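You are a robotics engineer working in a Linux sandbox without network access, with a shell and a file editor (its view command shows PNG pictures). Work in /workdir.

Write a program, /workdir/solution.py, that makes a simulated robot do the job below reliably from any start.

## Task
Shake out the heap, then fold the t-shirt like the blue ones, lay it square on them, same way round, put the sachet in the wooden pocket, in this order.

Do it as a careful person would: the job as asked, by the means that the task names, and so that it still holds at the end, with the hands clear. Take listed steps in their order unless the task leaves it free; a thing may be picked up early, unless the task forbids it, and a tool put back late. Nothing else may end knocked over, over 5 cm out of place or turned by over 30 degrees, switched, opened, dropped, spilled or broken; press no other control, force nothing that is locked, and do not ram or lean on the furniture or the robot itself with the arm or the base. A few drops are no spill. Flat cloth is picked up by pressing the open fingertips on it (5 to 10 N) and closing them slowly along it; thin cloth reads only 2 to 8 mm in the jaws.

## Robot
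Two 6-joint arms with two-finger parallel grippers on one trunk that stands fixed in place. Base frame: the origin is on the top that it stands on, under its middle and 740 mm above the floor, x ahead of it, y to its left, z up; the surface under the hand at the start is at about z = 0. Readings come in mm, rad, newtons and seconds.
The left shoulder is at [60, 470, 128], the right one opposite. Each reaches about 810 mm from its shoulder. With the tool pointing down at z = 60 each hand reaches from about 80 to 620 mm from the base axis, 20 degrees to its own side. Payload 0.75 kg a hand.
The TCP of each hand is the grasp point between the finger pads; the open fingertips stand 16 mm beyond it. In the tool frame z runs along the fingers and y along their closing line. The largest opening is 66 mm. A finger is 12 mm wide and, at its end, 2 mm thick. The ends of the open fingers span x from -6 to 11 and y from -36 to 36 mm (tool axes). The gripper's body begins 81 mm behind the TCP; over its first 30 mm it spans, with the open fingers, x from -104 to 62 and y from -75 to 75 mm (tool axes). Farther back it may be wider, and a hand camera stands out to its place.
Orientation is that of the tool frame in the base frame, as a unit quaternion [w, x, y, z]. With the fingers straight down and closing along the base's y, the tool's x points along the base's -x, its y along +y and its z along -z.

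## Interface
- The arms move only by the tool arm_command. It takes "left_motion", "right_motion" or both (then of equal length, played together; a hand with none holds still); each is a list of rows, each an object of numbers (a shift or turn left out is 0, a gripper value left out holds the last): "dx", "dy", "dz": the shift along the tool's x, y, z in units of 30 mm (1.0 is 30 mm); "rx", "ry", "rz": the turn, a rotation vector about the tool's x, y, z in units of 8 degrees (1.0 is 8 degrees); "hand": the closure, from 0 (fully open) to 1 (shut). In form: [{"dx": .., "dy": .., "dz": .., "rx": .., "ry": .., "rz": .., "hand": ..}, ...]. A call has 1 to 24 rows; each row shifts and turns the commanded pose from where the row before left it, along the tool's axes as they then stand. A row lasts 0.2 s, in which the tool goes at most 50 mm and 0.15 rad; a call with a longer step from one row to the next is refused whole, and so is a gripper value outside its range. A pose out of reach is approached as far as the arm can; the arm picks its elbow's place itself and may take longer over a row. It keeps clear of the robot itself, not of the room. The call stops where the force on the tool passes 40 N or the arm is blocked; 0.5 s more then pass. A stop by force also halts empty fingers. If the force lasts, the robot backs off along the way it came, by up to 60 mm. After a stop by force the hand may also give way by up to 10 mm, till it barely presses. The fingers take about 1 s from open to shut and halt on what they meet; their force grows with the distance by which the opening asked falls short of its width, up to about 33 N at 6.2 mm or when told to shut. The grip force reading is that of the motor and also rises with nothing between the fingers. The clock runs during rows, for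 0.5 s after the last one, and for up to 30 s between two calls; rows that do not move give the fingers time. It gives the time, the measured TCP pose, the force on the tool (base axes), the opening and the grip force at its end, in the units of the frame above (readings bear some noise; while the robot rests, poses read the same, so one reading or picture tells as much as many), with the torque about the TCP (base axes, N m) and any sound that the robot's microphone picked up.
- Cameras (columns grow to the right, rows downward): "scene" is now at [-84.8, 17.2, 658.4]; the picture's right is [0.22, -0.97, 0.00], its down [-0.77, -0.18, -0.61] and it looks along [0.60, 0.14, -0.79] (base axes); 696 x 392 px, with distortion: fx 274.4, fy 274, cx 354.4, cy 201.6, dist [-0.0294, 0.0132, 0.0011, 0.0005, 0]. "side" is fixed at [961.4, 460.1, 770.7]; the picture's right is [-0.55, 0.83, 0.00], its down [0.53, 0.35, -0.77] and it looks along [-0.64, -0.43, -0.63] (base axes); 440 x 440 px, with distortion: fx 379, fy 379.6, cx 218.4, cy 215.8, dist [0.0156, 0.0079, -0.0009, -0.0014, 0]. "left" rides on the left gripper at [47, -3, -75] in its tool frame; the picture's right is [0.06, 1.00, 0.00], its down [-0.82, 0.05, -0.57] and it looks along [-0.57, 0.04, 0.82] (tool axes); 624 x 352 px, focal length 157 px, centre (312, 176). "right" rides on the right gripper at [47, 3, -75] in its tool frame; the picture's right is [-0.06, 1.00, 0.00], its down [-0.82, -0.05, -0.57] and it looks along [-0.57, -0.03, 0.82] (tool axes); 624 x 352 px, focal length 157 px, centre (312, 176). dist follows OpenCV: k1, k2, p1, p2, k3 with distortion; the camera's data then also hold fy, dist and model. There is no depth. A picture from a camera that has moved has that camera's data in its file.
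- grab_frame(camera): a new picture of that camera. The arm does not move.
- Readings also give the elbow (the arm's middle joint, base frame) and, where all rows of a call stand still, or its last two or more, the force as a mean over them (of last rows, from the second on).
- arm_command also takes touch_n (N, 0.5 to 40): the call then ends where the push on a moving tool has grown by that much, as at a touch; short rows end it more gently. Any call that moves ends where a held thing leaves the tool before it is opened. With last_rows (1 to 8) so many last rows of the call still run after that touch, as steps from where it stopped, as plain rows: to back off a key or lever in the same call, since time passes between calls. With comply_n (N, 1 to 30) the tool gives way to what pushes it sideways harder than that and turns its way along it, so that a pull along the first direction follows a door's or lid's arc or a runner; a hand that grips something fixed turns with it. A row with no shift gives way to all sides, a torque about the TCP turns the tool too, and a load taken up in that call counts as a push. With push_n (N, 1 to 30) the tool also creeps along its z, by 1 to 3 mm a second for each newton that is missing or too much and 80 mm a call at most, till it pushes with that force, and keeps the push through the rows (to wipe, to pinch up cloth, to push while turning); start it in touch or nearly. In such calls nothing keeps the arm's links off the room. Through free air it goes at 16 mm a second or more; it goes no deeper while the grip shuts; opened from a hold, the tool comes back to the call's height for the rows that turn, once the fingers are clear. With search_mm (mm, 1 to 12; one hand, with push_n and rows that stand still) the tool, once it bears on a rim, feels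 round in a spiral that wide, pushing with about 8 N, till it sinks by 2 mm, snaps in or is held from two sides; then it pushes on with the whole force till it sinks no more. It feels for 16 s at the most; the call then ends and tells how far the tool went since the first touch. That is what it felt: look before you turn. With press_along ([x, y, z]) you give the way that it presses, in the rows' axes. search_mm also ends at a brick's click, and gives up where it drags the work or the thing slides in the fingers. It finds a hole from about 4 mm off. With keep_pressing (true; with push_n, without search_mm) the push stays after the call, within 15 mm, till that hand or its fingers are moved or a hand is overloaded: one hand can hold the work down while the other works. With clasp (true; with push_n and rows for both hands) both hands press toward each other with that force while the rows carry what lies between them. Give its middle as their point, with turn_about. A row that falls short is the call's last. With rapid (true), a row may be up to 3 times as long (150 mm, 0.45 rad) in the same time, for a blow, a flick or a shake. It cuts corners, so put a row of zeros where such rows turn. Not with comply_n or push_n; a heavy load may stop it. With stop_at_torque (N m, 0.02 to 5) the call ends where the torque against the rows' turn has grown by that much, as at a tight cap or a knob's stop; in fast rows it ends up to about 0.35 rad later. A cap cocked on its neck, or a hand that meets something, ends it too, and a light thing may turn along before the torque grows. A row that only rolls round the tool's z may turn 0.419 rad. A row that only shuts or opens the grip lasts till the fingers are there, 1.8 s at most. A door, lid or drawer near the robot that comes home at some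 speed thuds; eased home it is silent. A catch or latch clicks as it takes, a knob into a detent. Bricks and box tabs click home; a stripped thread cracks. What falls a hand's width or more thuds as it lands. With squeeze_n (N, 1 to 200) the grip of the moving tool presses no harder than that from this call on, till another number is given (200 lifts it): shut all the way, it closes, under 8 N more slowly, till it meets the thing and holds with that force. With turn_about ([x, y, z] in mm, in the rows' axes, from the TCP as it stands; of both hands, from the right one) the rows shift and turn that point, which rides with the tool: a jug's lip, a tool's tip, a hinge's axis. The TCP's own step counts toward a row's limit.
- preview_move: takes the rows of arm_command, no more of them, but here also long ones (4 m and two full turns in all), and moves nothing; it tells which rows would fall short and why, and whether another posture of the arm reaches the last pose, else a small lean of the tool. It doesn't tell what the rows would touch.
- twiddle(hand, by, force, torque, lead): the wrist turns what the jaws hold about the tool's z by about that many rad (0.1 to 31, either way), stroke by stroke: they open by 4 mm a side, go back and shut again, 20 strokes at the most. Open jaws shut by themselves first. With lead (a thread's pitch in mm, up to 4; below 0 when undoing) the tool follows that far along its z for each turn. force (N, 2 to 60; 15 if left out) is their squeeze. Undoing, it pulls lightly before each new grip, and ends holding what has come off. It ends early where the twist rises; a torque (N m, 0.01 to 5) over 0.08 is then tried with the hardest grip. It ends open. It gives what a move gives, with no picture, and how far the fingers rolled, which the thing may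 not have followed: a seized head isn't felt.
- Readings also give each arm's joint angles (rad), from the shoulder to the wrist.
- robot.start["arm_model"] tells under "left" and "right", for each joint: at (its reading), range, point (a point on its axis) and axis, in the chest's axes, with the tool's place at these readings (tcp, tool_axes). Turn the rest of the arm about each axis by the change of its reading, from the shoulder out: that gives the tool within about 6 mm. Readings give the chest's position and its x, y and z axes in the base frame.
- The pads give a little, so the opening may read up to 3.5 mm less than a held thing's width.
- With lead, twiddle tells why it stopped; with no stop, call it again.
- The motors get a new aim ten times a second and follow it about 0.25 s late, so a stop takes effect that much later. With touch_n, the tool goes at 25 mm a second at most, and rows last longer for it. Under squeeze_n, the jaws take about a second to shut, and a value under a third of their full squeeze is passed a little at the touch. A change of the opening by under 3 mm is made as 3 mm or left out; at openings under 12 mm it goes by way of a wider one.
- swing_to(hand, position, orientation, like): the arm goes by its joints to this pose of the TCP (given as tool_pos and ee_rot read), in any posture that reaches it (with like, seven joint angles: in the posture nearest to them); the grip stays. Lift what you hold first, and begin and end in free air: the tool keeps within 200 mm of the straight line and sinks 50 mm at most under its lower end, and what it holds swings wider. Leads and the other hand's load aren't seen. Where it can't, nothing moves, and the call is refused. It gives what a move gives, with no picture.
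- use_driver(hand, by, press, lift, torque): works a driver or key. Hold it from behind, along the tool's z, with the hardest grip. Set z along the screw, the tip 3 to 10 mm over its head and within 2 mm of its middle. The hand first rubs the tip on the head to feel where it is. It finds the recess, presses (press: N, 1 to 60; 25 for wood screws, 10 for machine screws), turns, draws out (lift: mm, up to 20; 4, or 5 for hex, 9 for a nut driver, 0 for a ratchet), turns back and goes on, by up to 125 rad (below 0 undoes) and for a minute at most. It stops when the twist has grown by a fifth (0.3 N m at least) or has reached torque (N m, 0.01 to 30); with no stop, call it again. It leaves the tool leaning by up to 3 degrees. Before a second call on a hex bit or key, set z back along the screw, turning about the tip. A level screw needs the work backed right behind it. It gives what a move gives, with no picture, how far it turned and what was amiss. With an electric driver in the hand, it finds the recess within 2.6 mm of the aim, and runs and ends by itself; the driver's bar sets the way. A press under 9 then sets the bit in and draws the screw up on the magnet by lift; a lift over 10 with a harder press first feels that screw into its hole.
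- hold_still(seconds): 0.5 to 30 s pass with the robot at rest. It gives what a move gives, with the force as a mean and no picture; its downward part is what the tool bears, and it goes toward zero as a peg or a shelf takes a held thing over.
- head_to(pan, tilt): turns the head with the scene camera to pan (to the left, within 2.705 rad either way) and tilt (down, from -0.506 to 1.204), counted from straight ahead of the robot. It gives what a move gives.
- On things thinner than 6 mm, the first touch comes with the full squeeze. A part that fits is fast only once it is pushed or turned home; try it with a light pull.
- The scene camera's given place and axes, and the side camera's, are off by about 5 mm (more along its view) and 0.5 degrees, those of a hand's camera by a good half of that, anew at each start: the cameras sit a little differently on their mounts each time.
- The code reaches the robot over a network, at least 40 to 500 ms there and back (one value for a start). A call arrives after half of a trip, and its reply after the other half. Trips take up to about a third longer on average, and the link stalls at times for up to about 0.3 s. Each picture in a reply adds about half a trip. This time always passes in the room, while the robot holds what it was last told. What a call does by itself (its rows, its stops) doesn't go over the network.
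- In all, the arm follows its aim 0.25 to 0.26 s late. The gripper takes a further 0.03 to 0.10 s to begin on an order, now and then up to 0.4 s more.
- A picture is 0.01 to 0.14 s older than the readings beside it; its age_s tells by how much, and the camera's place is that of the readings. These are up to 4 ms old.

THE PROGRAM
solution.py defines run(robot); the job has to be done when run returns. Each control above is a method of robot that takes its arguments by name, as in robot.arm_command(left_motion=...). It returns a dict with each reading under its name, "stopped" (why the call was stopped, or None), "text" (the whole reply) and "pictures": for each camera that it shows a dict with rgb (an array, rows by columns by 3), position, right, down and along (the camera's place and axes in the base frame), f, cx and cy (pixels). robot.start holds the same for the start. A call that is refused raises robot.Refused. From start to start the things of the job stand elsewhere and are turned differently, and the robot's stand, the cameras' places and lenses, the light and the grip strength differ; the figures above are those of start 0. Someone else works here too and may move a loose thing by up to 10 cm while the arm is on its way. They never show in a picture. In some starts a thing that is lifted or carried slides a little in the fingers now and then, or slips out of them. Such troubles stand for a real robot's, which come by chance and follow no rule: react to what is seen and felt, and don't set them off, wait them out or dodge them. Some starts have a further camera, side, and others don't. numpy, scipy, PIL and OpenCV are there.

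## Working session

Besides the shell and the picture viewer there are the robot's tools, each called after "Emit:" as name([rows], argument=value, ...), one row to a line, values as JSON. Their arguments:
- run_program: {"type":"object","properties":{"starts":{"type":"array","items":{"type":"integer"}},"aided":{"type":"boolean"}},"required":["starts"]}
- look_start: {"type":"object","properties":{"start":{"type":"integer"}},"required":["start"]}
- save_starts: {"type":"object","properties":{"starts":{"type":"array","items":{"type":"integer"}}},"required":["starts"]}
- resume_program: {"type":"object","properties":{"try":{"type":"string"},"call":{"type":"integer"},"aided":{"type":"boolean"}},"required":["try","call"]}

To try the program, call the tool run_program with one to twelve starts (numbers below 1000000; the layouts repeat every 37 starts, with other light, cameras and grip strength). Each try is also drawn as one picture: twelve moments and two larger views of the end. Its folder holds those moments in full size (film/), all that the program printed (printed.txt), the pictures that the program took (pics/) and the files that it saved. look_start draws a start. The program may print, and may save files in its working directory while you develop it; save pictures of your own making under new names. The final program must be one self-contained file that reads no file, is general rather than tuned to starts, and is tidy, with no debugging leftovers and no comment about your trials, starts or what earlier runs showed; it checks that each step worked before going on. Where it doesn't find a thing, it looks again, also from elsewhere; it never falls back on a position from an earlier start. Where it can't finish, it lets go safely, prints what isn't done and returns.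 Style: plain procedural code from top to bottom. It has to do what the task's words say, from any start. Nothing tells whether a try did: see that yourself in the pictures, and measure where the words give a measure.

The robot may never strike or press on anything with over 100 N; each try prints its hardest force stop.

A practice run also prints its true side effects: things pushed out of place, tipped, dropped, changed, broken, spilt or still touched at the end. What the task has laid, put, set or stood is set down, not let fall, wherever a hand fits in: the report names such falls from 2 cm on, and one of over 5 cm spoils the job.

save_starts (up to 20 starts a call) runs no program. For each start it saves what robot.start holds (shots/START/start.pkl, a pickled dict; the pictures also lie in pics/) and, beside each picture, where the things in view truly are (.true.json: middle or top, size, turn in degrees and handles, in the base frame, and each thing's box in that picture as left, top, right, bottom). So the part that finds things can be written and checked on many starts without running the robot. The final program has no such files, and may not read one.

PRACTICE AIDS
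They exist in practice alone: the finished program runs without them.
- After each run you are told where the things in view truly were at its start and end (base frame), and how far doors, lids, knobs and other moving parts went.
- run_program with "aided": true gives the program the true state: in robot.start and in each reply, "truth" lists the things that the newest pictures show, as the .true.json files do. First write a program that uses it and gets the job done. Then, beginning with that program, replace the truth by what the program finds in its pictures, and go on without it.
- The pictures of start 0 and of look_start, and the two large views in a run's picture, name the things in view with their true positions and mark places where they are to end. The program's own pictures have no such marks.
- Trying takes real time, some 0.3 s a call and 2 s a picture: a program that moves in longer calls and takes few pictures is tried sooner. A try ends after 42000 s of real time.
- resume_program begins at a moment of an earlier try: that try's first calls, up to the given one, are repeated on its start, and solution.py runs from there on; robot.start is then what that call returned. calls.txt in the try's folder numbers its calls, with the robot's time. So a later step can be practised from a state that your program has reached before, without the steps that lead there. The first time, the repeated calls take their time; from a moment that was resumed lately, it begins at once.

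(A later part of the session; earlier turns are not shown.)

View /workdir/view/z.png

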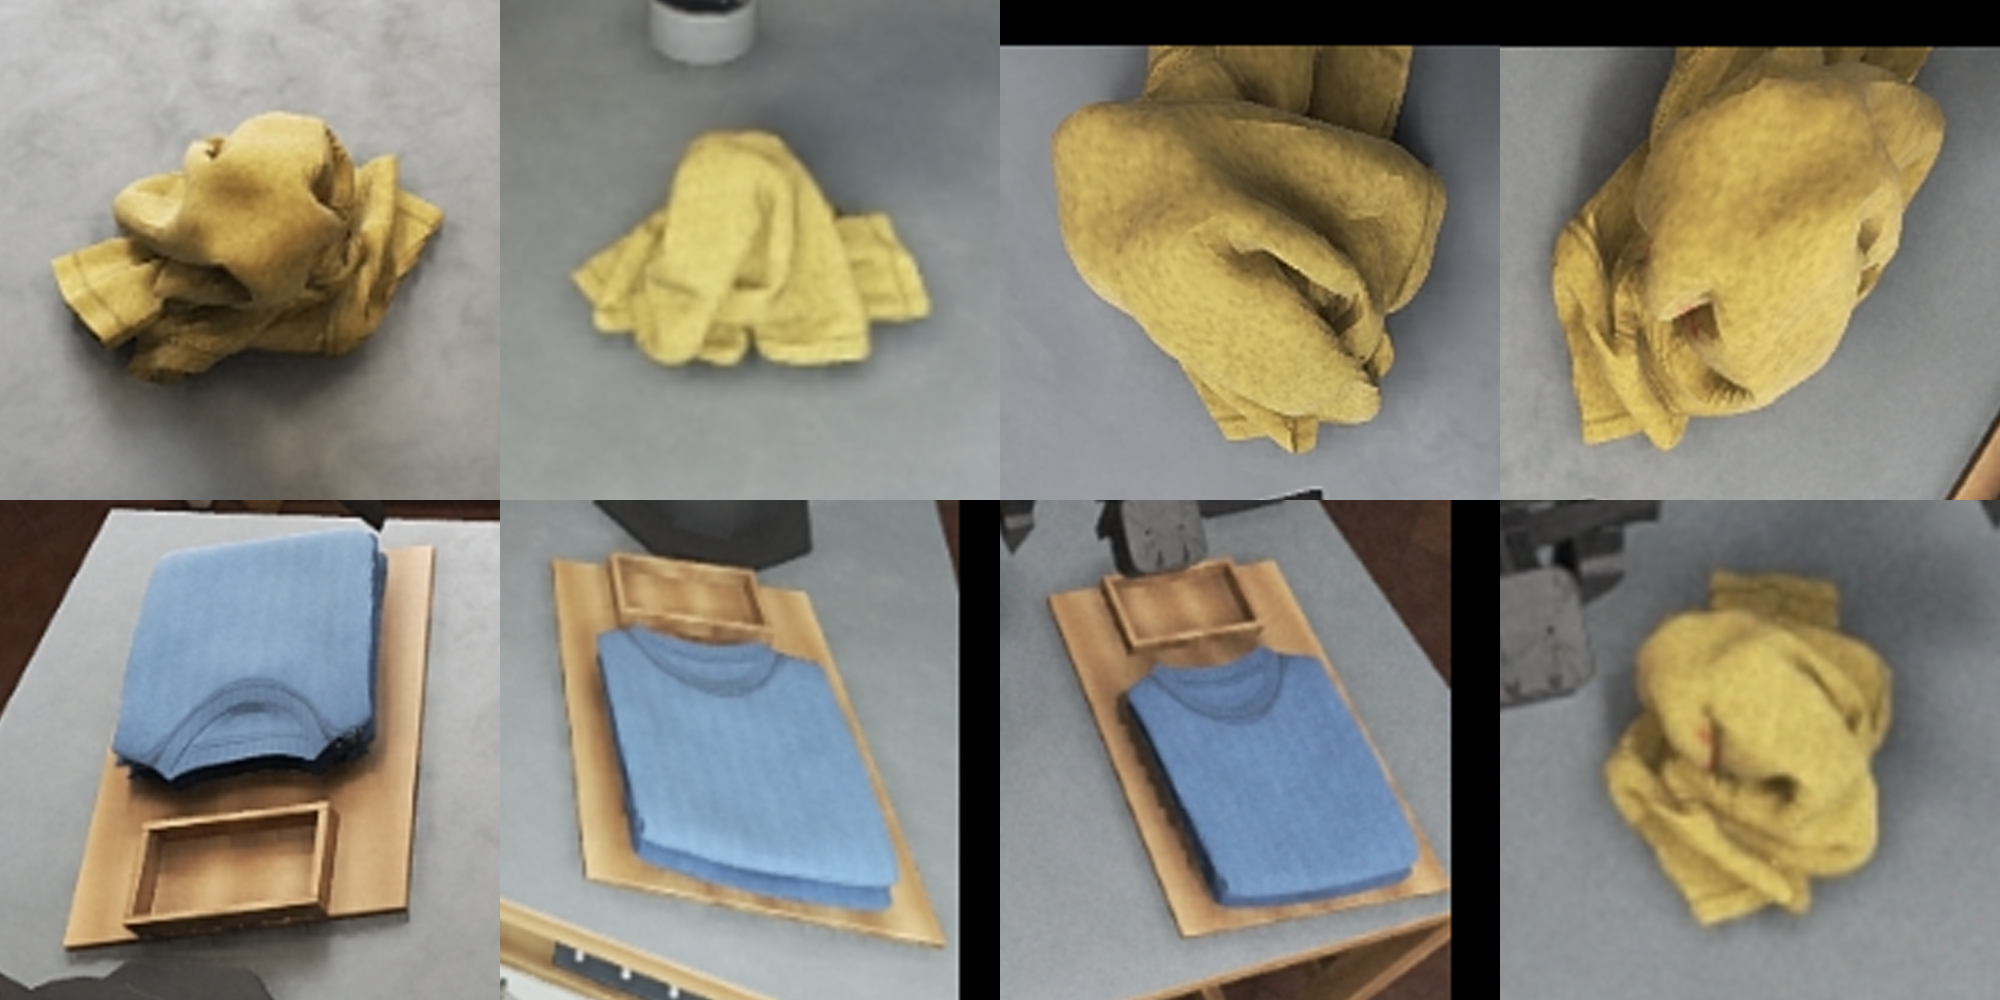

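```bash
cd /workdir; cat > solution.py <<'E'
import numpy as np, time
from scipy.spatial.transform import Rotation as Rot
def rot(q): return Rot.from_quat([q[1],q[2],q[3],q[0]]).as_matrix()
def show(tag,r):
    print(tag, 't',r['time_s'], 'stopped',r['stopped'], 'pics',list(r.get('pictures',{}).keys()))
    for h in ('left','right'):
        if h+'_tool_pos' in r: print('   ',h,r[h+'_tool_pos'],r[h+'_ee_rot'],r[h+'_force'],r[h+'_gripper_width'],r[h+'_grip_force'])
def run(robot):
    r=robot.start
    print([m for m in dir(robot) if not m.startswith('_')])
    show('start',r)
    r=robot.arm_command(left_motion=[{'dz':-1.0}]*2); show('up',r); print(r['text']); print(r.keys())
    for i in range(3):
        r=robot.arm_command(left_motion=[{'dz':0.0}]); show('zero',r)
    r=robot.arm_command(left_motion=[{'dz':1.0}]*2); show('down',r)
    for i in range(3):
        r=robot.arm_command(left_motion=[{'dz':0.0}]); show('zero',r)
    r=robot.head_to(pan=0.0,tilt=1.1); show('head',r); print(r['text'])
    r=robot.grab_frame(camera='scene'); print(r['text']); print(r.keys())
    r=robot.preview_move(left_motion=[{'dx':-20}]); print(r['text']); print(r.keys())
    r=robot.hold_still(seconds=1); print(r['text'])
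    print(r.get('truth'))
E
```

```text
(no output)
```

Emit:
run_program(starts=[4], aided=true)

```text
start 4: the program ran to its end; ended at 10 s after 12 calls; force stops 0; side effects: none; picture: runs/004_start4/film.png
truly, at the start (base frame, mm): yellow t-shirt middle [271.0, 15.0, 32.0], its own corners (two of the hem, then the upper outer ends) [[341.0, 52.0, 1.0], [279.0, 15.0, 1.0], [185.0, 84.0, 1.0], [353.0, -32.0, 1.0]], the middle of its top edge [185.0, 1.0, 5.0], 20% lying open; sachet middle [401.0, -437.0, 11.0], turned -6.0 degrees; wooden pocket top [261.0, 345.0, 8.0], turned 86.0 degrees; folded blue t-shirt middle [438.0, 328.0, 39.0], turned 86.0 degrees; linen board middle [390.0, 335.0, 13.0], turned 86.0 degrees; folded blue t-shirt middle [437.0, 337.0, 18.0], turned 85.0 degrees
truly, at the end (base frame, mm): yellow t-shirt middle [271.0, 15.0, 32.0], its own corners (two of the hem, then the upper outer ends) [[341.0, 52.0, 1.0], [279.0, 15.0, 1.0], [185.0, 84.0, 1.0], [353.0, -32.0, 1.0]], the middle of its top edge [185.0, 1.0, 5.0], 20% lying open; sachet middle [401.0, -437.0, 11.0], turned -6.0 degrees; wooden pocket top [261.0, 345.0, 8.0], turned 86.0 degrees; folded blue t-shirt middle [438.0, 328.0, 39.0], turned 86.0 degrees; linen board middle [390.0, 335.0, 13.0], turned 86.0 degrees; folded blue t-shirt middle [437.0, 337.0, 18.0], turned 85.0 degrees
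]
right_tool_pos: [323.4, -144.1, 275.6]
right_ee_rot: [-0.004, 0.0, 1.0, -0.004]
right_force: [0.0, 0.2, -1.0]
right_torque: [-0.01, -0.06, 0.01]
right_gripper_width: 66.1
right_grip_force: 0.0
right_joint angles: [0.89, 0.243, 0.0, 1.091, 0.002, 1.82, 0.89]
right_elbow: [141.8, -369.0, 405.1]
chest position: [-0.0, 0.1, 128.1]
chest axes: [[1.0, 0.0, 0.0], [0.0, 1.0, 0.0], [0.0, 0.0, 1.0]]
head pan, tilt: [0.0, 1.101]
taken
dict_keys(['stopped', 'text', 'taken', 'truth', 'pictures'])
left hand would fall short: row 1 (row 1: joint 5 at its end (1 is at the shoulder); short by 503.0 mm and 0.0 rad; no clear posture reaches the last pose from here)
dict_keys(['stopped', 'text', 'left hand would fall short', 'truth', 'pictures'])
time_s: 9.8
left_tool_pos: [330.1, 132.1, 265.6]
left_ee_rot: [-0.009, 0.0, 1.0, 0.011]
left_force: [5.8, -6.9, 4.2]
left_mean force: [4.63, -5.4, 3.02]
left_torque: [0.08, 0.08, 0.03]
left_gripper_width: 66.1
left_grip_force: 0.1
left_joint angles: [0.897, 0.304, 0.0, 1.037, 0.0, 1.831, 0.895]
left_elbow: [151.1, 355.7, 397.0]
right_tool_pos: [323.4, -144.1, 275.6]
right_ee_rot: [-0.004, 0.0, 1.0, -0.004]
right_force: [-0.2, 1.2, -0.2]
right_mean force: [-0.26, -0.29, -0.38]
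right_torque: [0.02, -0.04, -0.01]
right_gripper_width: 66.1
right_grip_force: 0.0
right_joint angles: [0.89, 0.243, 0.0, 1.091, 0.002, 1.82, 0.89]
right_elbow: [141.8, -369.0, 405.1]
chest position: [-0.0, 0.1, 128.1]
chest axes: [[1.0, 0.0, 0.0], [0.0, 1.0, 0.0], [0.0, 0.0, 1.0]]
head pan, tilt: [0.0, 1.101]
[{'name': 'yellow t-shirt', 'centre': [271.0, 15.0, 32.0], 'corners': [[163.0, 14.0, 2.0], [377.0, -46.0, 4.0], [384.0, 11.0, 4.0], [179.0, 103.0, 8.0]], 'top_z': 111.0, 'own_corners': [[341.0, 52.0, 1.0], [279.0, 15.0, 1.0], [185.0, 84.0, 1.0], [353.0, -32.0, 1.0]], 'lies_open': 0.2, 'neck': [185.0, 1.0, 5.0]}, {'name': 'sachet', 'centre': [401.0, -437.0, 11.0], 'size': [64.0, 42.0, 22.0], 'yaw': -6.0, 'tilt': 0, 'foot_top_z': [0.0, 22.0]}, {'name': 'wooden pocket', 'top': [261.0, 345.0, 8.0], 'size': [116.0, 68.0], 'yaw': 86.0}, {'name': 'folded blue t-shirt', 'centre': [438.0, 328.0, 39.0], 'size': [189.0, 229.0, 21.0], 'yaw': 86.0, 'tilt': 0, 'foot_top_z': [29.0, 50.0]}, {'name': 'linen board', 'centre': [390.0, 335.0, 13.0], 'size': [230.0, 340.0, 26.0], 'yaw': 86.0, 'tilt': 0, 'foot_top_z': [0.0, 26.0]}, {'name': 'folded blue t-shirt', 'centre': [437.0, 337.0, 18.0], 'size': [189.0, 229.0, 21.0], 'yaw': 85.0, 'tilt': 0, 'foot_top_z': [6.0, 30.0]}]
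```

```bash
cd /workdir; ls -R runs/004_start4; head -75 runs/004_start4/printed.txt | cut -c1-900; cat runs/004_start4/calls.txt
```

```text
runs/004_start4:
calls.txt
film
film.png
pics
printed.txt
solution.py

runs/004_start4/film:
00_0s.png
01_0s.png
02_5s.png
03_5s.png
04_5s.png
05_5s.png
06_8s.png
07_8s.png
08_8s.png
09_8s.png
10_10s.png
11_10s.png

runs/004_start4/pics:
000_left.json
000_left.png
000_right.json
000_right.png
000_scene.json
000_scene.png
000_side.json
000_side.png
011_scene.json
011_scene.png
['Refused', 'start']
start t 0.0 stopped None pics ['scene', 'right', 'left', 'side']
    left [327.7, 135.7, 273.1] [-0.004, 0.0, 1.0, 0.005] [-0.5, -0.3, -0.5] 66.1 0.0
    right [323.4, -144.2, 275.4] [-0.004, 0.0, 1.0, -0.005] [-0.7, 0.2, -0.1] 66.1 0.1
up t 1.0 stopped None pics []
    left [326.6, 137.3, 335.1] [-0.001, 0.0, 1.0, 0.001] [-5.8, 7.7, -7.4] 66.1 0.0
    right [323.4, -144.2, 275.4] [-0.003, 0.0, 1.0, -0.005] [-1.4, -1.1, -2.0] 66.1 0.1
time_s: 1.0
left_tool_pos: [326.6, 137.3, 335.1]
left_ee_rot: [-0.001, 0.0, 1.0, 0.001]
left_force: [-5.8, 7.7, -7.4]
left_torque: [-0.07, -0.05, -0.01]
left_gripper_width: 66.1
left_grip_force: 0.0
left_joint angles: [0.895, 0.384, 0.0, 0.66, 0.0, 2.1, 0.895]
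left_elbow: [164.9, 339.1, 383.8]
right_tool_pos: [323.4, -144.2, 275.4]
right_ee_rot: [-0.003, 0.0, 1.0, -0.005]
right_force: [-1.4, -1.1, -2.0]
right_torque: [0.04, -0.04, 0.02]
right_gripper_width: 66.1
right_grip_force: 0.1
right_joint angles: [0.89, 0.243, 0.0, 1.093, 0.0, 1.82, 0.888]
right_elbow: [141.8, -369.0, 405.1]
left joints allow a turn about the tool's z of: [3.84, -2.094]
chest position: [-0.0, 0.1, 128.1]
chest axes: [[1.0, 0.0, 0.0], [0.0, 1.0, 0.0], [0.0, 0.0, 1.0]]
head pan, tilt: [-0.141, 1.101]
dict_keys(['stopped', 'text', 'time_s', 'left_tool_pos', 'left_ee_rot', 'left_force', 'left_torque', 'left_gripper_width', 'left_grip_force', 'left_joint angles', 'left_elbow', 'right_tool_pos', 'right_ee_rot', 'right_force', 'right_torque', 'right_gripper_width', 'right_grip_force', 'right_joint angles', 'right_elbow', "left joints allow a turn about the tool's z of", 'chest position', 'chest axes', 'head pan, tilt', 'truth', 'pictures'])
zero t 1.8 stopped None pics []
    left [326.6, 137.3, 336.3] [-0.001, 0.0, 1.0, 0.001] [-5.7, 7.7, -6.7] 66.1 0.1
    right [323.4, -144.2, 275.5] [-0.003, 0.0, 1.0, -0.004] [-0.8, -1.2, -1.0] 66.1 0.0
zero t 2.6 stopped None pics []
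    left [326.7, 137.2, 336.4] [0.0, 0.0, 1.0, 0.0] [-4.6, 6.6, -7.0] 66.1 0.1
    right [323.4, -144.2, 275.5] [-0.003, 0.0, 1.0, -0.004] [-0.7, -0.6, -0.2] 66.1 0.0
zero t 3.4 stopped None pics []
    left [326.7, 137.1, 336.5] [0.0, 0.0, 1.0, 0.0] [-5.9, 7.3, -6.1] 66.1 0.0
    right [323.4, -144.2, 275.5] [-0.004, 0.0, 1.0, -0.004] [-0.1, -0.7, -0.3] 66.1 0.1
down t 4.4 stopped None pics []
    left [330.7, 131.6, 266.2] [-0.01, 0.0, 1.0, 0.012] [5.1, -7.2, 4.5] 66.1 0.1
    right [323.4, -144.2, 275.5] [-0.004, 0.0, 1.0, -0.004] [-1.7, -1.3, -0.3] 66.1 0.0
zero t 5.2 stopped None pics []
    left [330.5, 132.0, 265.4] [-0.01, 0.0, 1.0, 0.012] [6.2, -7.3, 3.8] 66.1 0.0
    right [323.4, -144.2, 275.6] [-0.004, 0.0, 1.0, -0.004] [-0.4, 0.0, -0.9] 66.1 0.0
zero t 6.0 stopped None pics []
    left [330.4, 132.1, 265.4] [-0.01, 0.0, 1.0, 0.012] [5.6, -5.7, 4.0] 66.1 0.0
    right [323.4, -144.2, 275.6] [-0.004, 0.0, 1.0, -0.004] [-0.8, -0.6, -1.0] 66.1 0.0
zero t 6.7 stopped None pics []
    left [330.3, 132.1, 265.4] [-0.01, 0.0, 1.0, 0.012] [4.8, -6.2, 3.2] 66.1 0.1
    right [323.4, -144.1, 275.6] [-0.004, 0.0, 1.0, -0.004] [-0.7, -1.5, -0.5] 66.1 0.1
head t 7.9 stopped None pics []
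    left [330.2, 132.2, 265.5] [-0.01, 0.0, 1.0, 0.012] [5.1, -5.2, 3.7] 66.1 0.0
    right [323.4, -144.1, 275.6] [-0.004, 0.0, 1.0, -0.004] [0.0, 0.2, -1.0] 66.1 0.0
time_s: 7.9
left_tool_pos: [330.2, 132.2, 265.5]
left_ee_rot: [-0.01, 0.0, 1.0, 0.012]
left_force: [5.1, -5.2, 3.7]
left_torque: [0.07, 0.08, 0.0]
left_gripper_width: 66.1
left_grip_force: 0.0
left_joint angles: [0.897, 0.305, 0.0, 1.035, 0.0, 1.833, 0.895]
left_elbow: [152.0, 355.1, 395.9]
right_tool_pos: [323.4, -144.1, 275.6]
right_ee_rot: [-0.004, 0.0, 1.0, -0.004]
right_force: [0.0, 0.2, -1.0]
right_torque: [-0.01, -0.06, 0.01]
right_gripper_width: 66.1
right_grip_force: 0.0
right_joint angles: [0.89, 0.243, 0.0, 1.091, 0.002, 1.82, 0.89]
right_elbow: [141.8, -369.0, 405.1]
chest position: [-0.0, 0.1, 128.1]
chest axes: [[1.0, 0.0, 0.0], [0.0, 1.0, 0.0], [0.0, 0.0, 1.0]]
head pan, tilt: [0.0, 1.101]
taken
dict_keys(['stopped', 'text', 'taken', 'truth', 'pictures'])
1 1.0 s arm_command
2 1.8 s arm_command
3 2.6 s arm_command
4 3.4 s arm_command
5 4.4 s arm_command
6 5.2 s arm_command
7 6.0 s arm_command
8 6.7 s arm_command
9 7.9 s head_to
10 8.0 s grab_frame
11 8.1 s preview_move
12 9.8 s hold_still
```

```bash
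cd /workdir; cat > dev/lib.py <<'E'
import numpy as np, cv2, time
from scipy.spatial.transform import Rotation as Rot
HANDS=('left','right')
S={'cmd':{}, 'grip':{'left':0.,'right':0.}, 'r':None, 'n':0}
def A(*a): return np.array(a,float)
def unit(v): v=np.asarray(v,float); return v/max(np.linalg.norm(v),1e-9)
def rot(q): return Rot.from_quat([q[1],q[2],q[3],q[0]]).as_matrix()
def quat(R): q=Rot.from_matrix(R).as_quat(); return [float(q[3]),float(q[0]),float(q[1]),float(q[2])]
def rv(R): return Rot.from_matrix(R).as_rotvec()
def ex(v): return Rot.from_rotvec(v).as_matrix()
def pose(h): r=S['r']; return np.array(r[h+'_tool_pos'],float), rot(r[h+'_ee_rot'])
def shoulder(h): return A(60,470 if h=='left' else -470,128)
def frame(z,y):
    z=unit(z); y=unit(np.asarray(y,float)-z*np.dot(y,z)); return np.column_stack([np.cross(y,z),y,z])
def ori(yaw,tilt=0.):
    """heading yaw (deg) of the hand; tilt (deg) from straight down toward that heading"""
    a,t=np.radians(yaw),np.radians(tilt)
    return frame(A(np.cos(a)*np.sin(t),np.sin(a)*np.sin(t),-np.cos(t)),A(-np.sin(a),np.cos(a),0))
def radial(h,p): d=np.asarray(p)[:2]-shoulder(h)[:2]; return np.degrees(np.arctan2(d[1],d[0]))
def ik(h,p,R):
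    w=np.asarray(p)-200*R[:,2]-shoulder(h)
    az=np.arctan2(w[1],w[0]); rr=np.hypot(w[0],w[1]); d=np.hypot(rr,w[2])
    c=(d*d-305.9**2-300**2)/(2*305.9*300)
    if abs(c)>1: return None
    e=np.arccos(c); a=np.arctan2(rr,w[2])-np.arctan2(300*np.sin(e),305.9+300*np.cos(e))
    f=a+e; u=A(np.cos(az),np.sin(az),0); side=A(-np.sin(az),np.cos(az),0)
    fz=u*np.sin(f)+A(0,0,np.cos(f)); fx=np.cross(side,fz)
    M=np.column_stack([fx,side,fz]).T@R
    q5=np.arccos(np.clip(M[2,2],-1,1)); q4=np.arctan2(M[1,2],M[0,2]); q6=np.arctan2(M[2,1],-M[2,0])
    return A(az,a-0.197,e+0.197,q4,q5,q6)
def ok(h,p,R):
    q=ik(h,p,R)
    return q is not None and -1.7<q[1]<1.17 and 0.5<q[2]<2.9 and abs(q[3])<2.8 and 0.15<q[4]<2.12 and abs(q[5])<2.95
def begin(robot):
    S['robot']=robot; S['r']=robot.start
    for h in HANDS: S['cmd'][h]=pose(h); S['grip'][h]=0. if robot.start[h+'_gripper_width']>60 else (1. if robot.start[h+'_gripper_width']<15 else 1-robot.start[h+'_gripper_width']/66)
def truth(name='yellow t-shirt'):
    for t in S['r'].get('truth',[]) or []:
        if t['name']==name: return t
def show(tag):
    r=S['r']; s=f"[{tag}] t={r['time_s']} stop={r['stopped']}"
    for h in HANDS:
        p,R=pose(h); c,C=S['cmd'][h]
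        s+=f"\n    {h[0]} p={np.round(p,1)} err={np.round(p-c,1)} ang={np.round(np.degrees(rv(R@C.T)),1)} F={r[h+'_force']} w={r[h+'_gripper_width']} g={r[h+'_grip_force']}"
    print(s)
def play(paths,**opt):
    n=max(len(v) for v in paths.values())
    for i0 in range(0,n,24):
        rows={}
        for h,path in paths.items():
            path=path+[path[-1]]*(n-len(path))
            p0,R0=S['cmd'][h]; out=[]
            for p,R,g in path[i0:i0+24]:
                d=R0.T@(p-p0)/30; w=np.degrees(rv(R0.T@R))/8
                out.append(dict(dx=float(d[0]),dy=float(d[1]),dz=float(d[2]),rx=float(w[0]),ry=float(w[1]),rz=float(w[2]),hand=float(g)))
                p0,R0=np.array(p,float),R
            rows[h+'_motion']=out; S['cmd'][h]=(p0,R0); S['grip'][h]=g
        S['r']=S['robot'].arm_command(**rows,**opt)
        if S['r']['stopped']:
            print('   STOPPED',S['r']['stopped'])
            for h in paths: S['cmd'][h]=pose(h)
            return False
    return True
def seg(a,b,n):
    w=rv(a[1].T@b[1])
    return [(a[0]+(b[0]-a[0])*k/n,a[1]@ex(w*k/n),b[2]) for k in range(1,n+1)]
def route(ways,step=45.,turn=0.14):
    """ways: hand -> list of (p,R,grip) (None keeps); both lists equally long"""
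    cur={h:(*S['cmd'][h],S['grip'][h]) for h in ways}; paths={h:[] for h in ways}
    for i in range(len(next(iter(ways.values())))):
        nxt={}
        for h in ways:
            w=list(ways[h][i])+[None]*3
            nxt[h]=tuple(c if x is None else (np.array(x,float) if k<2 else x) for k,(c,x) in enumerate(zip(cur[h],w)))
            if not ok(h,*nxt[h][:2]): print('   unreachable?',h,np.round(nxt[h][0]),ik(h,*nxt[h][:2]))
        n=max(1,*[int(np.ceil(max(np.linalg.norm(nxt[h][0]-cur[h][0])/step,np.linalg.norm(rv(cur[h][1].T@nxt[h][1]))/turn))) for h in ways])
        for h in ways: paths[h]+=seg(cur[h],nxt[h],n)
        cur=nxt
    return paths
def go(step=45.,turn=0.14,opt={},**ways):
    return play(route({h:(w if isinstance(w,list) else [w]) for h,w in ways.items()},step,turn),**opt)
def grip(g,hands,n=1,**opt):
    paths={}
    for h in hands:
        g0=S['grip'][h]; paths[h]=[(*S['cmd'][h],g0+(g-g0)*k/n) for k in range(1,n+1)]
    return play(paths,**opt)
def snap(*cams):
    out=[]
    for c in cams:
        r=S['robot'].grab_frame(camera=c); out.append(r['pictures'][c])
        if 'truth' in r: S['r']['truth']=r['truth']
    return out[0] if len(out)==1 else out
def head(pan,tilt): S['r']=S['robot'].head_to(pan=pan,tilt=tilt)
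def project(cam,P):
    P=np.asarray(P,float)-cam['position']
    x,y,z=P@cam['right'],P@cam['down'],P@cam['along']; x,y=x/z,y/z
    k1,k2,p1,p2,k3=cam.get('dist',[0]*5); r2=x*x+y*y; g=1+r2*(k1+r2*(k2+r2*k3))
    return np.stack([cam['cx']+cam['f']*(x*g+2*p1*x*y+p2*(r2+2*x*x)),cam['cy']+cam.get('fy',cam['f'])*(y*g+p1*(r2+2*y*y)+2*p2*x*y)],-1)
def rays(cam,uv):
    K=A([cam['f'],0,cam['cx']],[0,cam.get('fy',cam['f']),cam['cy']],[0,0,1])
    n=cv2.undistortPoints(np.asarray(uv,float).reshape(-1,1,2),K,np.array(cam.get('dist',[0.]*5),float)).reshape(-1,2)
    return n[:,:1]*cam['right']+n[:,1:]*cam['down']+cam['along']
def onplane(cam,uv,z=0.):
    d=rays(cam,uv); return cam['position']+d*((z-cam['position'][2])/d[:,2:])
def top(cam,z=0.,x=(-100,700),y=(-550,550),mm=2.):
    X,Y=np.meshgrid(np.arange(x[1],x[0],-mm),np.arange(y[1],y[0],-mm),indexing='ij')
    uv=project(cam,np.stack([X,Y,np.full_like(X,z)],-1)).astype(np.float32)
    return cv2.remap(cam['rgb'],uv[...,0],uv[...,1],cv2.INTER_CUBIC)
E
cat > dev/mk.sh <<'E'
#!/bin/bash
cat /workdir/dev/lib.py "$@" > /workdir/solution.py; python3 -m py_compile /workdir/solution.py && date
E
chmod +x dev/mk.sh
cat > dev/e1.py <<'E'
def run(robot):
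    begin(robot)
    t=truth(); print(t)
    head(0,1.0)
    c=np.array(t['centre']); a,b=np.array(t['own_corners'][2]),np.array(t['own_corners'][3])
    T={'left':a+unit((c-a)*[1,1,0])*12,'right':b+unit((c-b)*[1,1,0])*15}
    R={h:ori(radial(h,T[h]),20) for h in HANDS}
    go(**{h:[(A(*T[h][:2],200),R[h],0.4),(A(*T[h][:2],70),)] for h in HANDS}); show('above')
    snap('scene','side','left','right')
    for h in HANDS:
        go(step=15,**{h:(A(*T[h][:2],30),)}); show('near')
        grip(0.4,[h],n=8,push_n=7); show('press')
        grip(1.0,[h],n=8,push_n=7); show('pinch')
    snap('scene','side','left','right')
    go(step=25,**{h:(A(*T[h][:2],150),) for h in HANDS}); show('lift')
    snap('scene','side')
    go(left=(A(350,150,400),ori(-45,60)),right=(A(350,-150,400),ori(45,60))); show('up')
    snap('scene','side')
    go(left=(A(350,200,520),ori(-45,70)),right=(A(350,-200,520),ori(45,70))); show('up')
    head(0,0.6)
    snap('scene','side'); print(truth())
E
dev/mk.sh dev/e1.py; python3 - <<'E'
import sys; sys.path.insert(0,'dev')
from lib import *
print(ik('left',A(289.1,205.1,300.4),rot([-0.004,0,1,0.004])), [0.857, 0.009, 0.0, 1.319, 0.0, 1.827, 0.857])
print(ik('right',A(336.1, -111.3, 236.7),rot([-0.003, -0.001, 1.0, -0.004])), [0.915, 0.349, 0.0, 1.065, 0.0, 1.738, 0.913])
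print(ik('left',A(350,200,520),ori(-45,70)))
E
```

```text
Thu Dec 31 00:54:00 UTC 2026
[-8.57277349e-01  5.19342823e-03  1.32076796e+00 -8.39891102e-04
  1.82691555e+00 -8.57485533e-01] [0.857, 0.009, 0.0, 1.319, 0.0, 1.827, 0.857]
[ 9.14850300e-01  3.47122705e-01  1.06646845e+00 -1.36343151e-04
  1.73800051e+00  9.12828282e-01] [0.915, 0.349, 0.0, 1.065, 0.0, 1.738, 0.913]
[-0.71752503 -0.34949231  1.36540301 -0.08104552  0.90628969  0.0732918 ]
```

Emit:
run_program(starts=[17], aided=true)

```text
start 17: the program ran to its end; ended at 42 s after 26 calls; force stops 0; side effects: tee is still touched; picture: runs/005_start17/film.png
truly, at the start (base frame, mm): yellow t-shirt middle [327.0, 45.0, 32.0], its own corners (two of the hem, then the upper outer ends) [[402.0, 19.0, 1.0], [332.0, 39.0, 1.0], [318.0, 155.0, 1.0], [348.0, -47.0, 1.0]], the middle of its top edge [258.0, 97.0, 5.0], 21% lying open; sachet middle [435.0, -394.0, 11.0], turned 35.0 degrees; wooden pocket top [259.0, 370.0, 8.0], turned 80.0 degrees; folded blue t-shirt middle [433.0, 337.0, 39.0], turned 81.0 degrees; linen board middle [386.0, 348.0, 13.0], turned 80.0 degrees; folded blue t-shirt middle [433.0, 348.0, 18.0], turned 79.0 degrees
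truly, at the end (base frame, mm): yellow t-shirt middle [378.0, -25.0, 401.0], its own corners (two of the hem, then the upper outer ends) [[392.0, -184.0, 230.0], [383.0, 113.0, 217.0], [355.0, 194.0, 471.0], [368.0, -188.0, 478.0]], the middle of its top edge [373.0, -3.0, 370.0], 14% lying open; sachet middle [435.0, -394.0, 11.0], turned 35.0 degrees; wooden pocket top [259.0, 370.0, 8.0], turned 80.0 degrees
-32.3  78. ] err=[1.8 0.1 8. ] ang=[ 0.5 -0.4 -0.4] F=[0.6, 1.4, 1.8] w=40.0 g=0.2
[near] t=8.0 stop=None
    l p=[321.1 141.5  39.4] err=[ 2.1 -1.5  9.4] ang=[-0.4 -0.8  0.1] F=[0.5, -1.4, 3.2] w=40.0 g=0.0
    r p=[346.2 -32.6  75.1] err=[ 1.5 -0.2  5.1] ang=[ 0.5 -0.4 -0.4] F=[0.8, 0.4, 1.5] w=40.0 g=0.0
[press] t=10.4 stop=None
    l p=[324.4 137.1  18.5] err=[  5.4  -5.9 -11.5] ang=[-0.5 -0.7  0.1] F=[-3.9, 5.4, 9.8] w=40.1 g=0.1
    r p=[346.1 -32.7  74.6] err=[ 1.4 -0.3  4.6] ang=[ 0.4 -0.3 -0.4] F=[-1.6, 0.7, 1.7] w=40.0 g=0.1
[pinch] t=18.1 stop=None
    l p=[325.2 133.3  18.8] err=[  6.2  -9.7 -11.2] ang=[-1.1 -1.   0.1] F=[-4.1, 3.3, 9.3] w=5.0 g=6.5
    r p=[345.6 -33.4  72.9] err=[ 0.9 -1.   2.9] ang=[ 0.2 -0.2 -0.3] F=[-0.5, -0.4, 1.6] w=40.0 g=0.1
[near] t=19.6 stop=None
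    l p=[325.3 133.2  18.8] err=[  6.3  -9.8 -11.2] ang=[-1.1 -1.   0.1] F=[-2.7, 2.6, 8.8] w=5.0 g=6.9
    r p=[346.2 -32.1  37.3] err=[1.5 0.3 7.3] ang=[ 0.6 -0.4 -0.4] F=[0.4, 0.8, 1.3] w=40.0 g=0.1
[press] t=22.0 stop=None
    l p=[325.4 133.1  18.8] err=[  6.4  -9.9 -11.2] ang=[-1.1 -1.   0.1] F=[-2.0, 2.5, 9.6] w=5.0 g=6.4
    r p=[349.3 -27.4  22.9] err=[ 4.6  5.  -7.1] ang=[ 0.8 -0.5 -0.4] F=[-3.7, -4.3, 8.1] w=40.0 g=0.1
[pinch] t=29.5 stop=None
    l p=[325.5 132.9  18.7] err=[  6.5 -10.1 -11.3] ang=[-1.1 -1.   0.1] F=[-2.3, 2.4, 9.3] w=5.0 g=6.1
    r p=[348.8 -22.4  23.6] err=[ 4.1 10.  -6.4] ang=[ 1.5 -0.7 -0.1] F=[-2.4, -2.0, 10.1] w=6.3 g=6.2
[lift] t=33.5 stop=None
    l p=[320.4 139.4 114.4] err=[  1.4  -3.6 -35.6] ang=[1.6 1.  0. ] F=[-1.5, 0.8, -4.4] w=4.5 g=5.2
    r p=[346.9 -27.7 112.1] err=[  2.2   4.7 -37.9] ang=[-1.6  1.1  0. ] F=[0.0, -0.6, -3.6] w=5.0 g=3.6
[up] t=36.9 stop=None
    l p=[355.8 142.8 362.8] err=[  5.8  -7.2 -37.2] ang=[1.7 1.4 0.1] F=[-0.1, -1.1, -2.7] w=4.5 g=5.3
    r p=[ 353.1 -141.   372.6] err=[  3.1   9.  -27.4] ang=[-0.8  0.8  0.1] F=[1.5, 3.9, 1.6] w=5.0 g=3.3
[up] t=39.5 stop=None
    l p=[357.  189.9 483.2] err=[  7.  -10.1 -36.8] ang=[1.1 1.1 0.1] F=[-0.5, -1.2, -3.1] w=4.5 g=5.0
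    r p=[ 355.2 -193.7  490.7] err=[  5.2   6.3 -29.3] ang=[-0.6  0.9  0.1] F=[0.0, 0.8, -2.7] w=5.0 g=3.5
{'name': 'yellow t-shirt', 'centre': [378.0, -25.0, 401.0], 'corners': [[345.0, 203.0, 471.0], [351.0, -202.0, 471.0], [386.0, -211.0, 472.0], [361.0, 202.0, 464.0]], 'top_z': 497.0, 'own_corners': [[390.0, -184.0, 229.0], [382.0, 113.0, 216.0], [355.0, 194.0, 471.0], [368.0, -188.0, 478.0]], 'lies_open': 0.14, 'neck': [373.0, -3.0, 370.0]}
```

View /workdir/runs/005_start17/film.png

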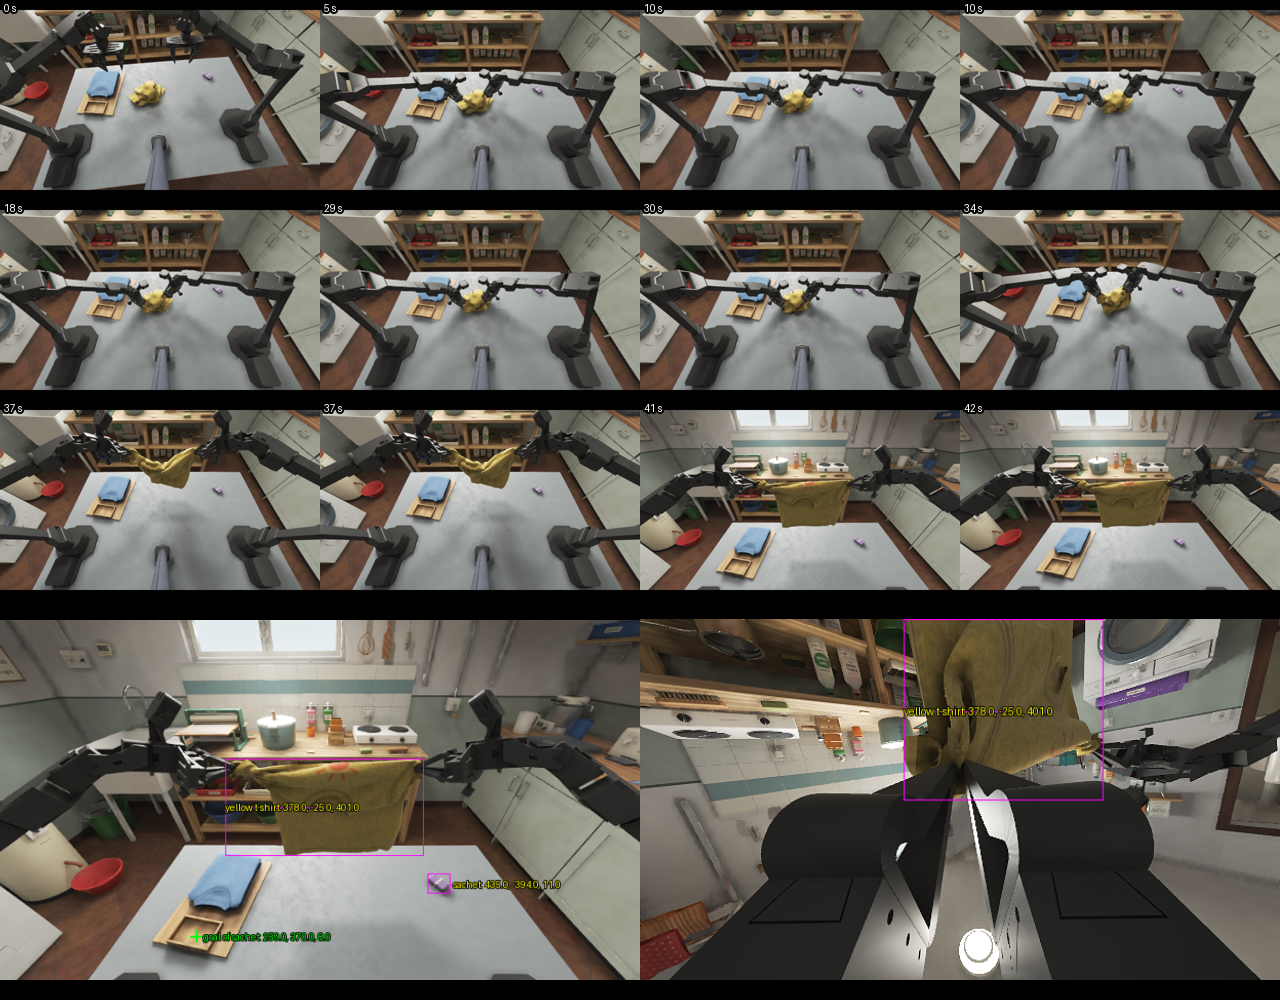

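```bash
cd /workdir; head -8 runs/005_start17/printed.txt | cut -c1-300; ls -la --time-style=full-iso runs/005_start17/pics | grep png; cat runs/005_start17/calls.txt | tr '\n' ';'
cat > dev/mont.py <<'E'
import sys, glob, cv2, numpy as np, os
# usage: mont.py out cols height files...
out,cols,H=sys.argv[1],int(sys.argv[2]),int(sys.argv[3])
ims=[]
for f in sys.argv[4:]:
    im=cv2.imread(f); im=cv2.resize(im,None,fx=H/im.shape[0],fy=H/im.shape[0],interpolation=cv2.INTER_AREA if H<im.shape[0] else cv2.INTER_CUBIC)
    cv2.putText(im,os.path.basename(f)[:-4],(5,18),0,0.55,(0,0,255),2); ims.append(im)
rows=[np.hstack(ims[i:i+cols]) for i in range(0,len(ims),cols)]
W=max(r.shape[1] for r in rows)
cv2.imwrite(out,np.vstack([np.pad(r,((0,0),(0,W-r.shape[1]),(0,0))) for r in rows]))
E
python3 dev/mont.py view/m.png 4 352 $(ls runs/005_start17/pics/*.png | grep -v /000_)
```

```text
{'name': 'yellow t-shirt', 'centre': [327.0, 45.0, 32.0], 'corners': [[252.0, 123.0, 2.0], [355.0, -74.0, 3.0], [401.0, -41.0, 4.0], [327.0, 172.0, 8.0]], 'top_z': 111.0, 'own_corners': [[402.0, 19.0, 1.0], [332.0, 39.0, 1.0], [318.0, 155.0, 1.0], [348.0, -47.0, 1.0]], 'lies_open': 0.21, 'neck': [25
[above] t=4.3 stop=None
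    l p=[320.5 142.4  80. ] err=[ 1.5 -0.6 10. ] ang=[-0.4 -0.7  0.1] F=[0.5, -0.7, 2.6] w=40.0 g=0.1
    r p=[346.5 -32.3  78. ] err=[1.8 0.1 8. ] ang=[ 0.5 -0.4 -0.4] F=[0.6, 1.4, 1.8] w=40.0 g=0.2
[near] t=8.0 stop=None
    l p=[321.1 141.5  39.4] err=[ 2.1 -1.5  9.4] ang=[-0.4 -0.8  0.1] F=[0.5, -1.4, 3.2] w=40.0 g=0.0
    r p=[346.2 -32.6  75.1] err=[ 1.5 -0.2  5.1] ang=[ 0.5 -0.4 -0.4] F=[0.8, 0.4, 1.5] w=40.0 g=0.0
[press] t=10.4 stop=None
-rw-r--r-- 1 agent agent 334346 1970-01-01 00:00:00.000000000 +0000 000_left.png
-rw-r--r-- 1 agent agent 317601 1970-01-01 00:00:00.000000000 +0000 000_right.png
-rw-r--r-- 1 agent agent 357304 1970-01-01 00:00:00.000000000 +0000 000_scene.png
-rw-r--r-- 1 agent agent 344665 1970-01-01 00:00:00.000000000 +0000 000_side.png
-rw-r--r-- 1 agent agent 360088 1970-01-01 00:00:00.000000000 +0000 003_scene.png
-rw-r--r-- 1 agent agent 346271 1970-01-01 00:00:00.000000000 +0000 004_side.png
-rw-r--r-- 1 agent agent 323102 1970-01-01 00:00:00.000000000 +0000 005_left.png
-rw-r--r-- 1 agent agent 312536 1970-01-01 00:00:00.000000000 +0000 006_right.png
-rw-r--r-- 1 agent agent 358731 1970-01-01 00:00:00.000000000 +0000 016_scene.png
-rw-r--r-- 1 agent agent 345942 1970-01-01 00:00:00.000000000 +0000 017_side.png
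-rw-r--r-- 1 agent agent 322152 1970-01-01 00:00:00.000000000 +0000 018_left.png
-rw-r--r-- 1 agent agent 303280 1970-01-01 00:00:00.000000000 +0000 019_right.png
-rw-r--r-- 1 agent agent 361255 1970-01-01 00:00:00.000000000 +0000 021_scene.png
-rw-r--r-- 1 agent agent 345966 1970-01-01 00:00:00.000000000 +0000 022_side.png
-rw-r--r-- 1 agent agent 359420 1970-01-01 00:00:00.000000000 +0000 024_scene.png
-rw-r--r-- 1 agent agent 347077 1970-01-01 00:00:00.000000000 +0000 025_side.png
-rw-r--r-- 1 agent agent 362023 1970-01-01 00:00:00.000000000 +0000 028_scene.png
-rw-r--r-- 1 agent agent 344297 1970-01-01 00:00:00.000000000 +0000 029_side.png
1 1.3 s head_to;2 4.3 s arm_command;3 4.7 s grab_frame;4 5.2 s grab_frame;5 5.8 s grab_frame;6 6.3 s grab_frame;7 8.0 s arm_command;8 10.4 s arm_command;9 18.1 s arm_command;10 19.6 s arm_command;11 22.0 s arm_command;12 29.5 s arm_command;13 29.8 s grab_frame;14 30.4 s grab_frame;15 30.9 s grab_frame;16 31.4 s grab_frame;17 33.5 s arm_command;18 33.9 s grab_frame;19 34.4 s grab_frame;20 36.9 s arm_command;21 37.3 s grab_frame;22 37.8 s grab_frame;23 39.5 s arm_command;24 41.1 s head_to;25 41.4 s grab_frame;26 42.0 s grab_frame;
```

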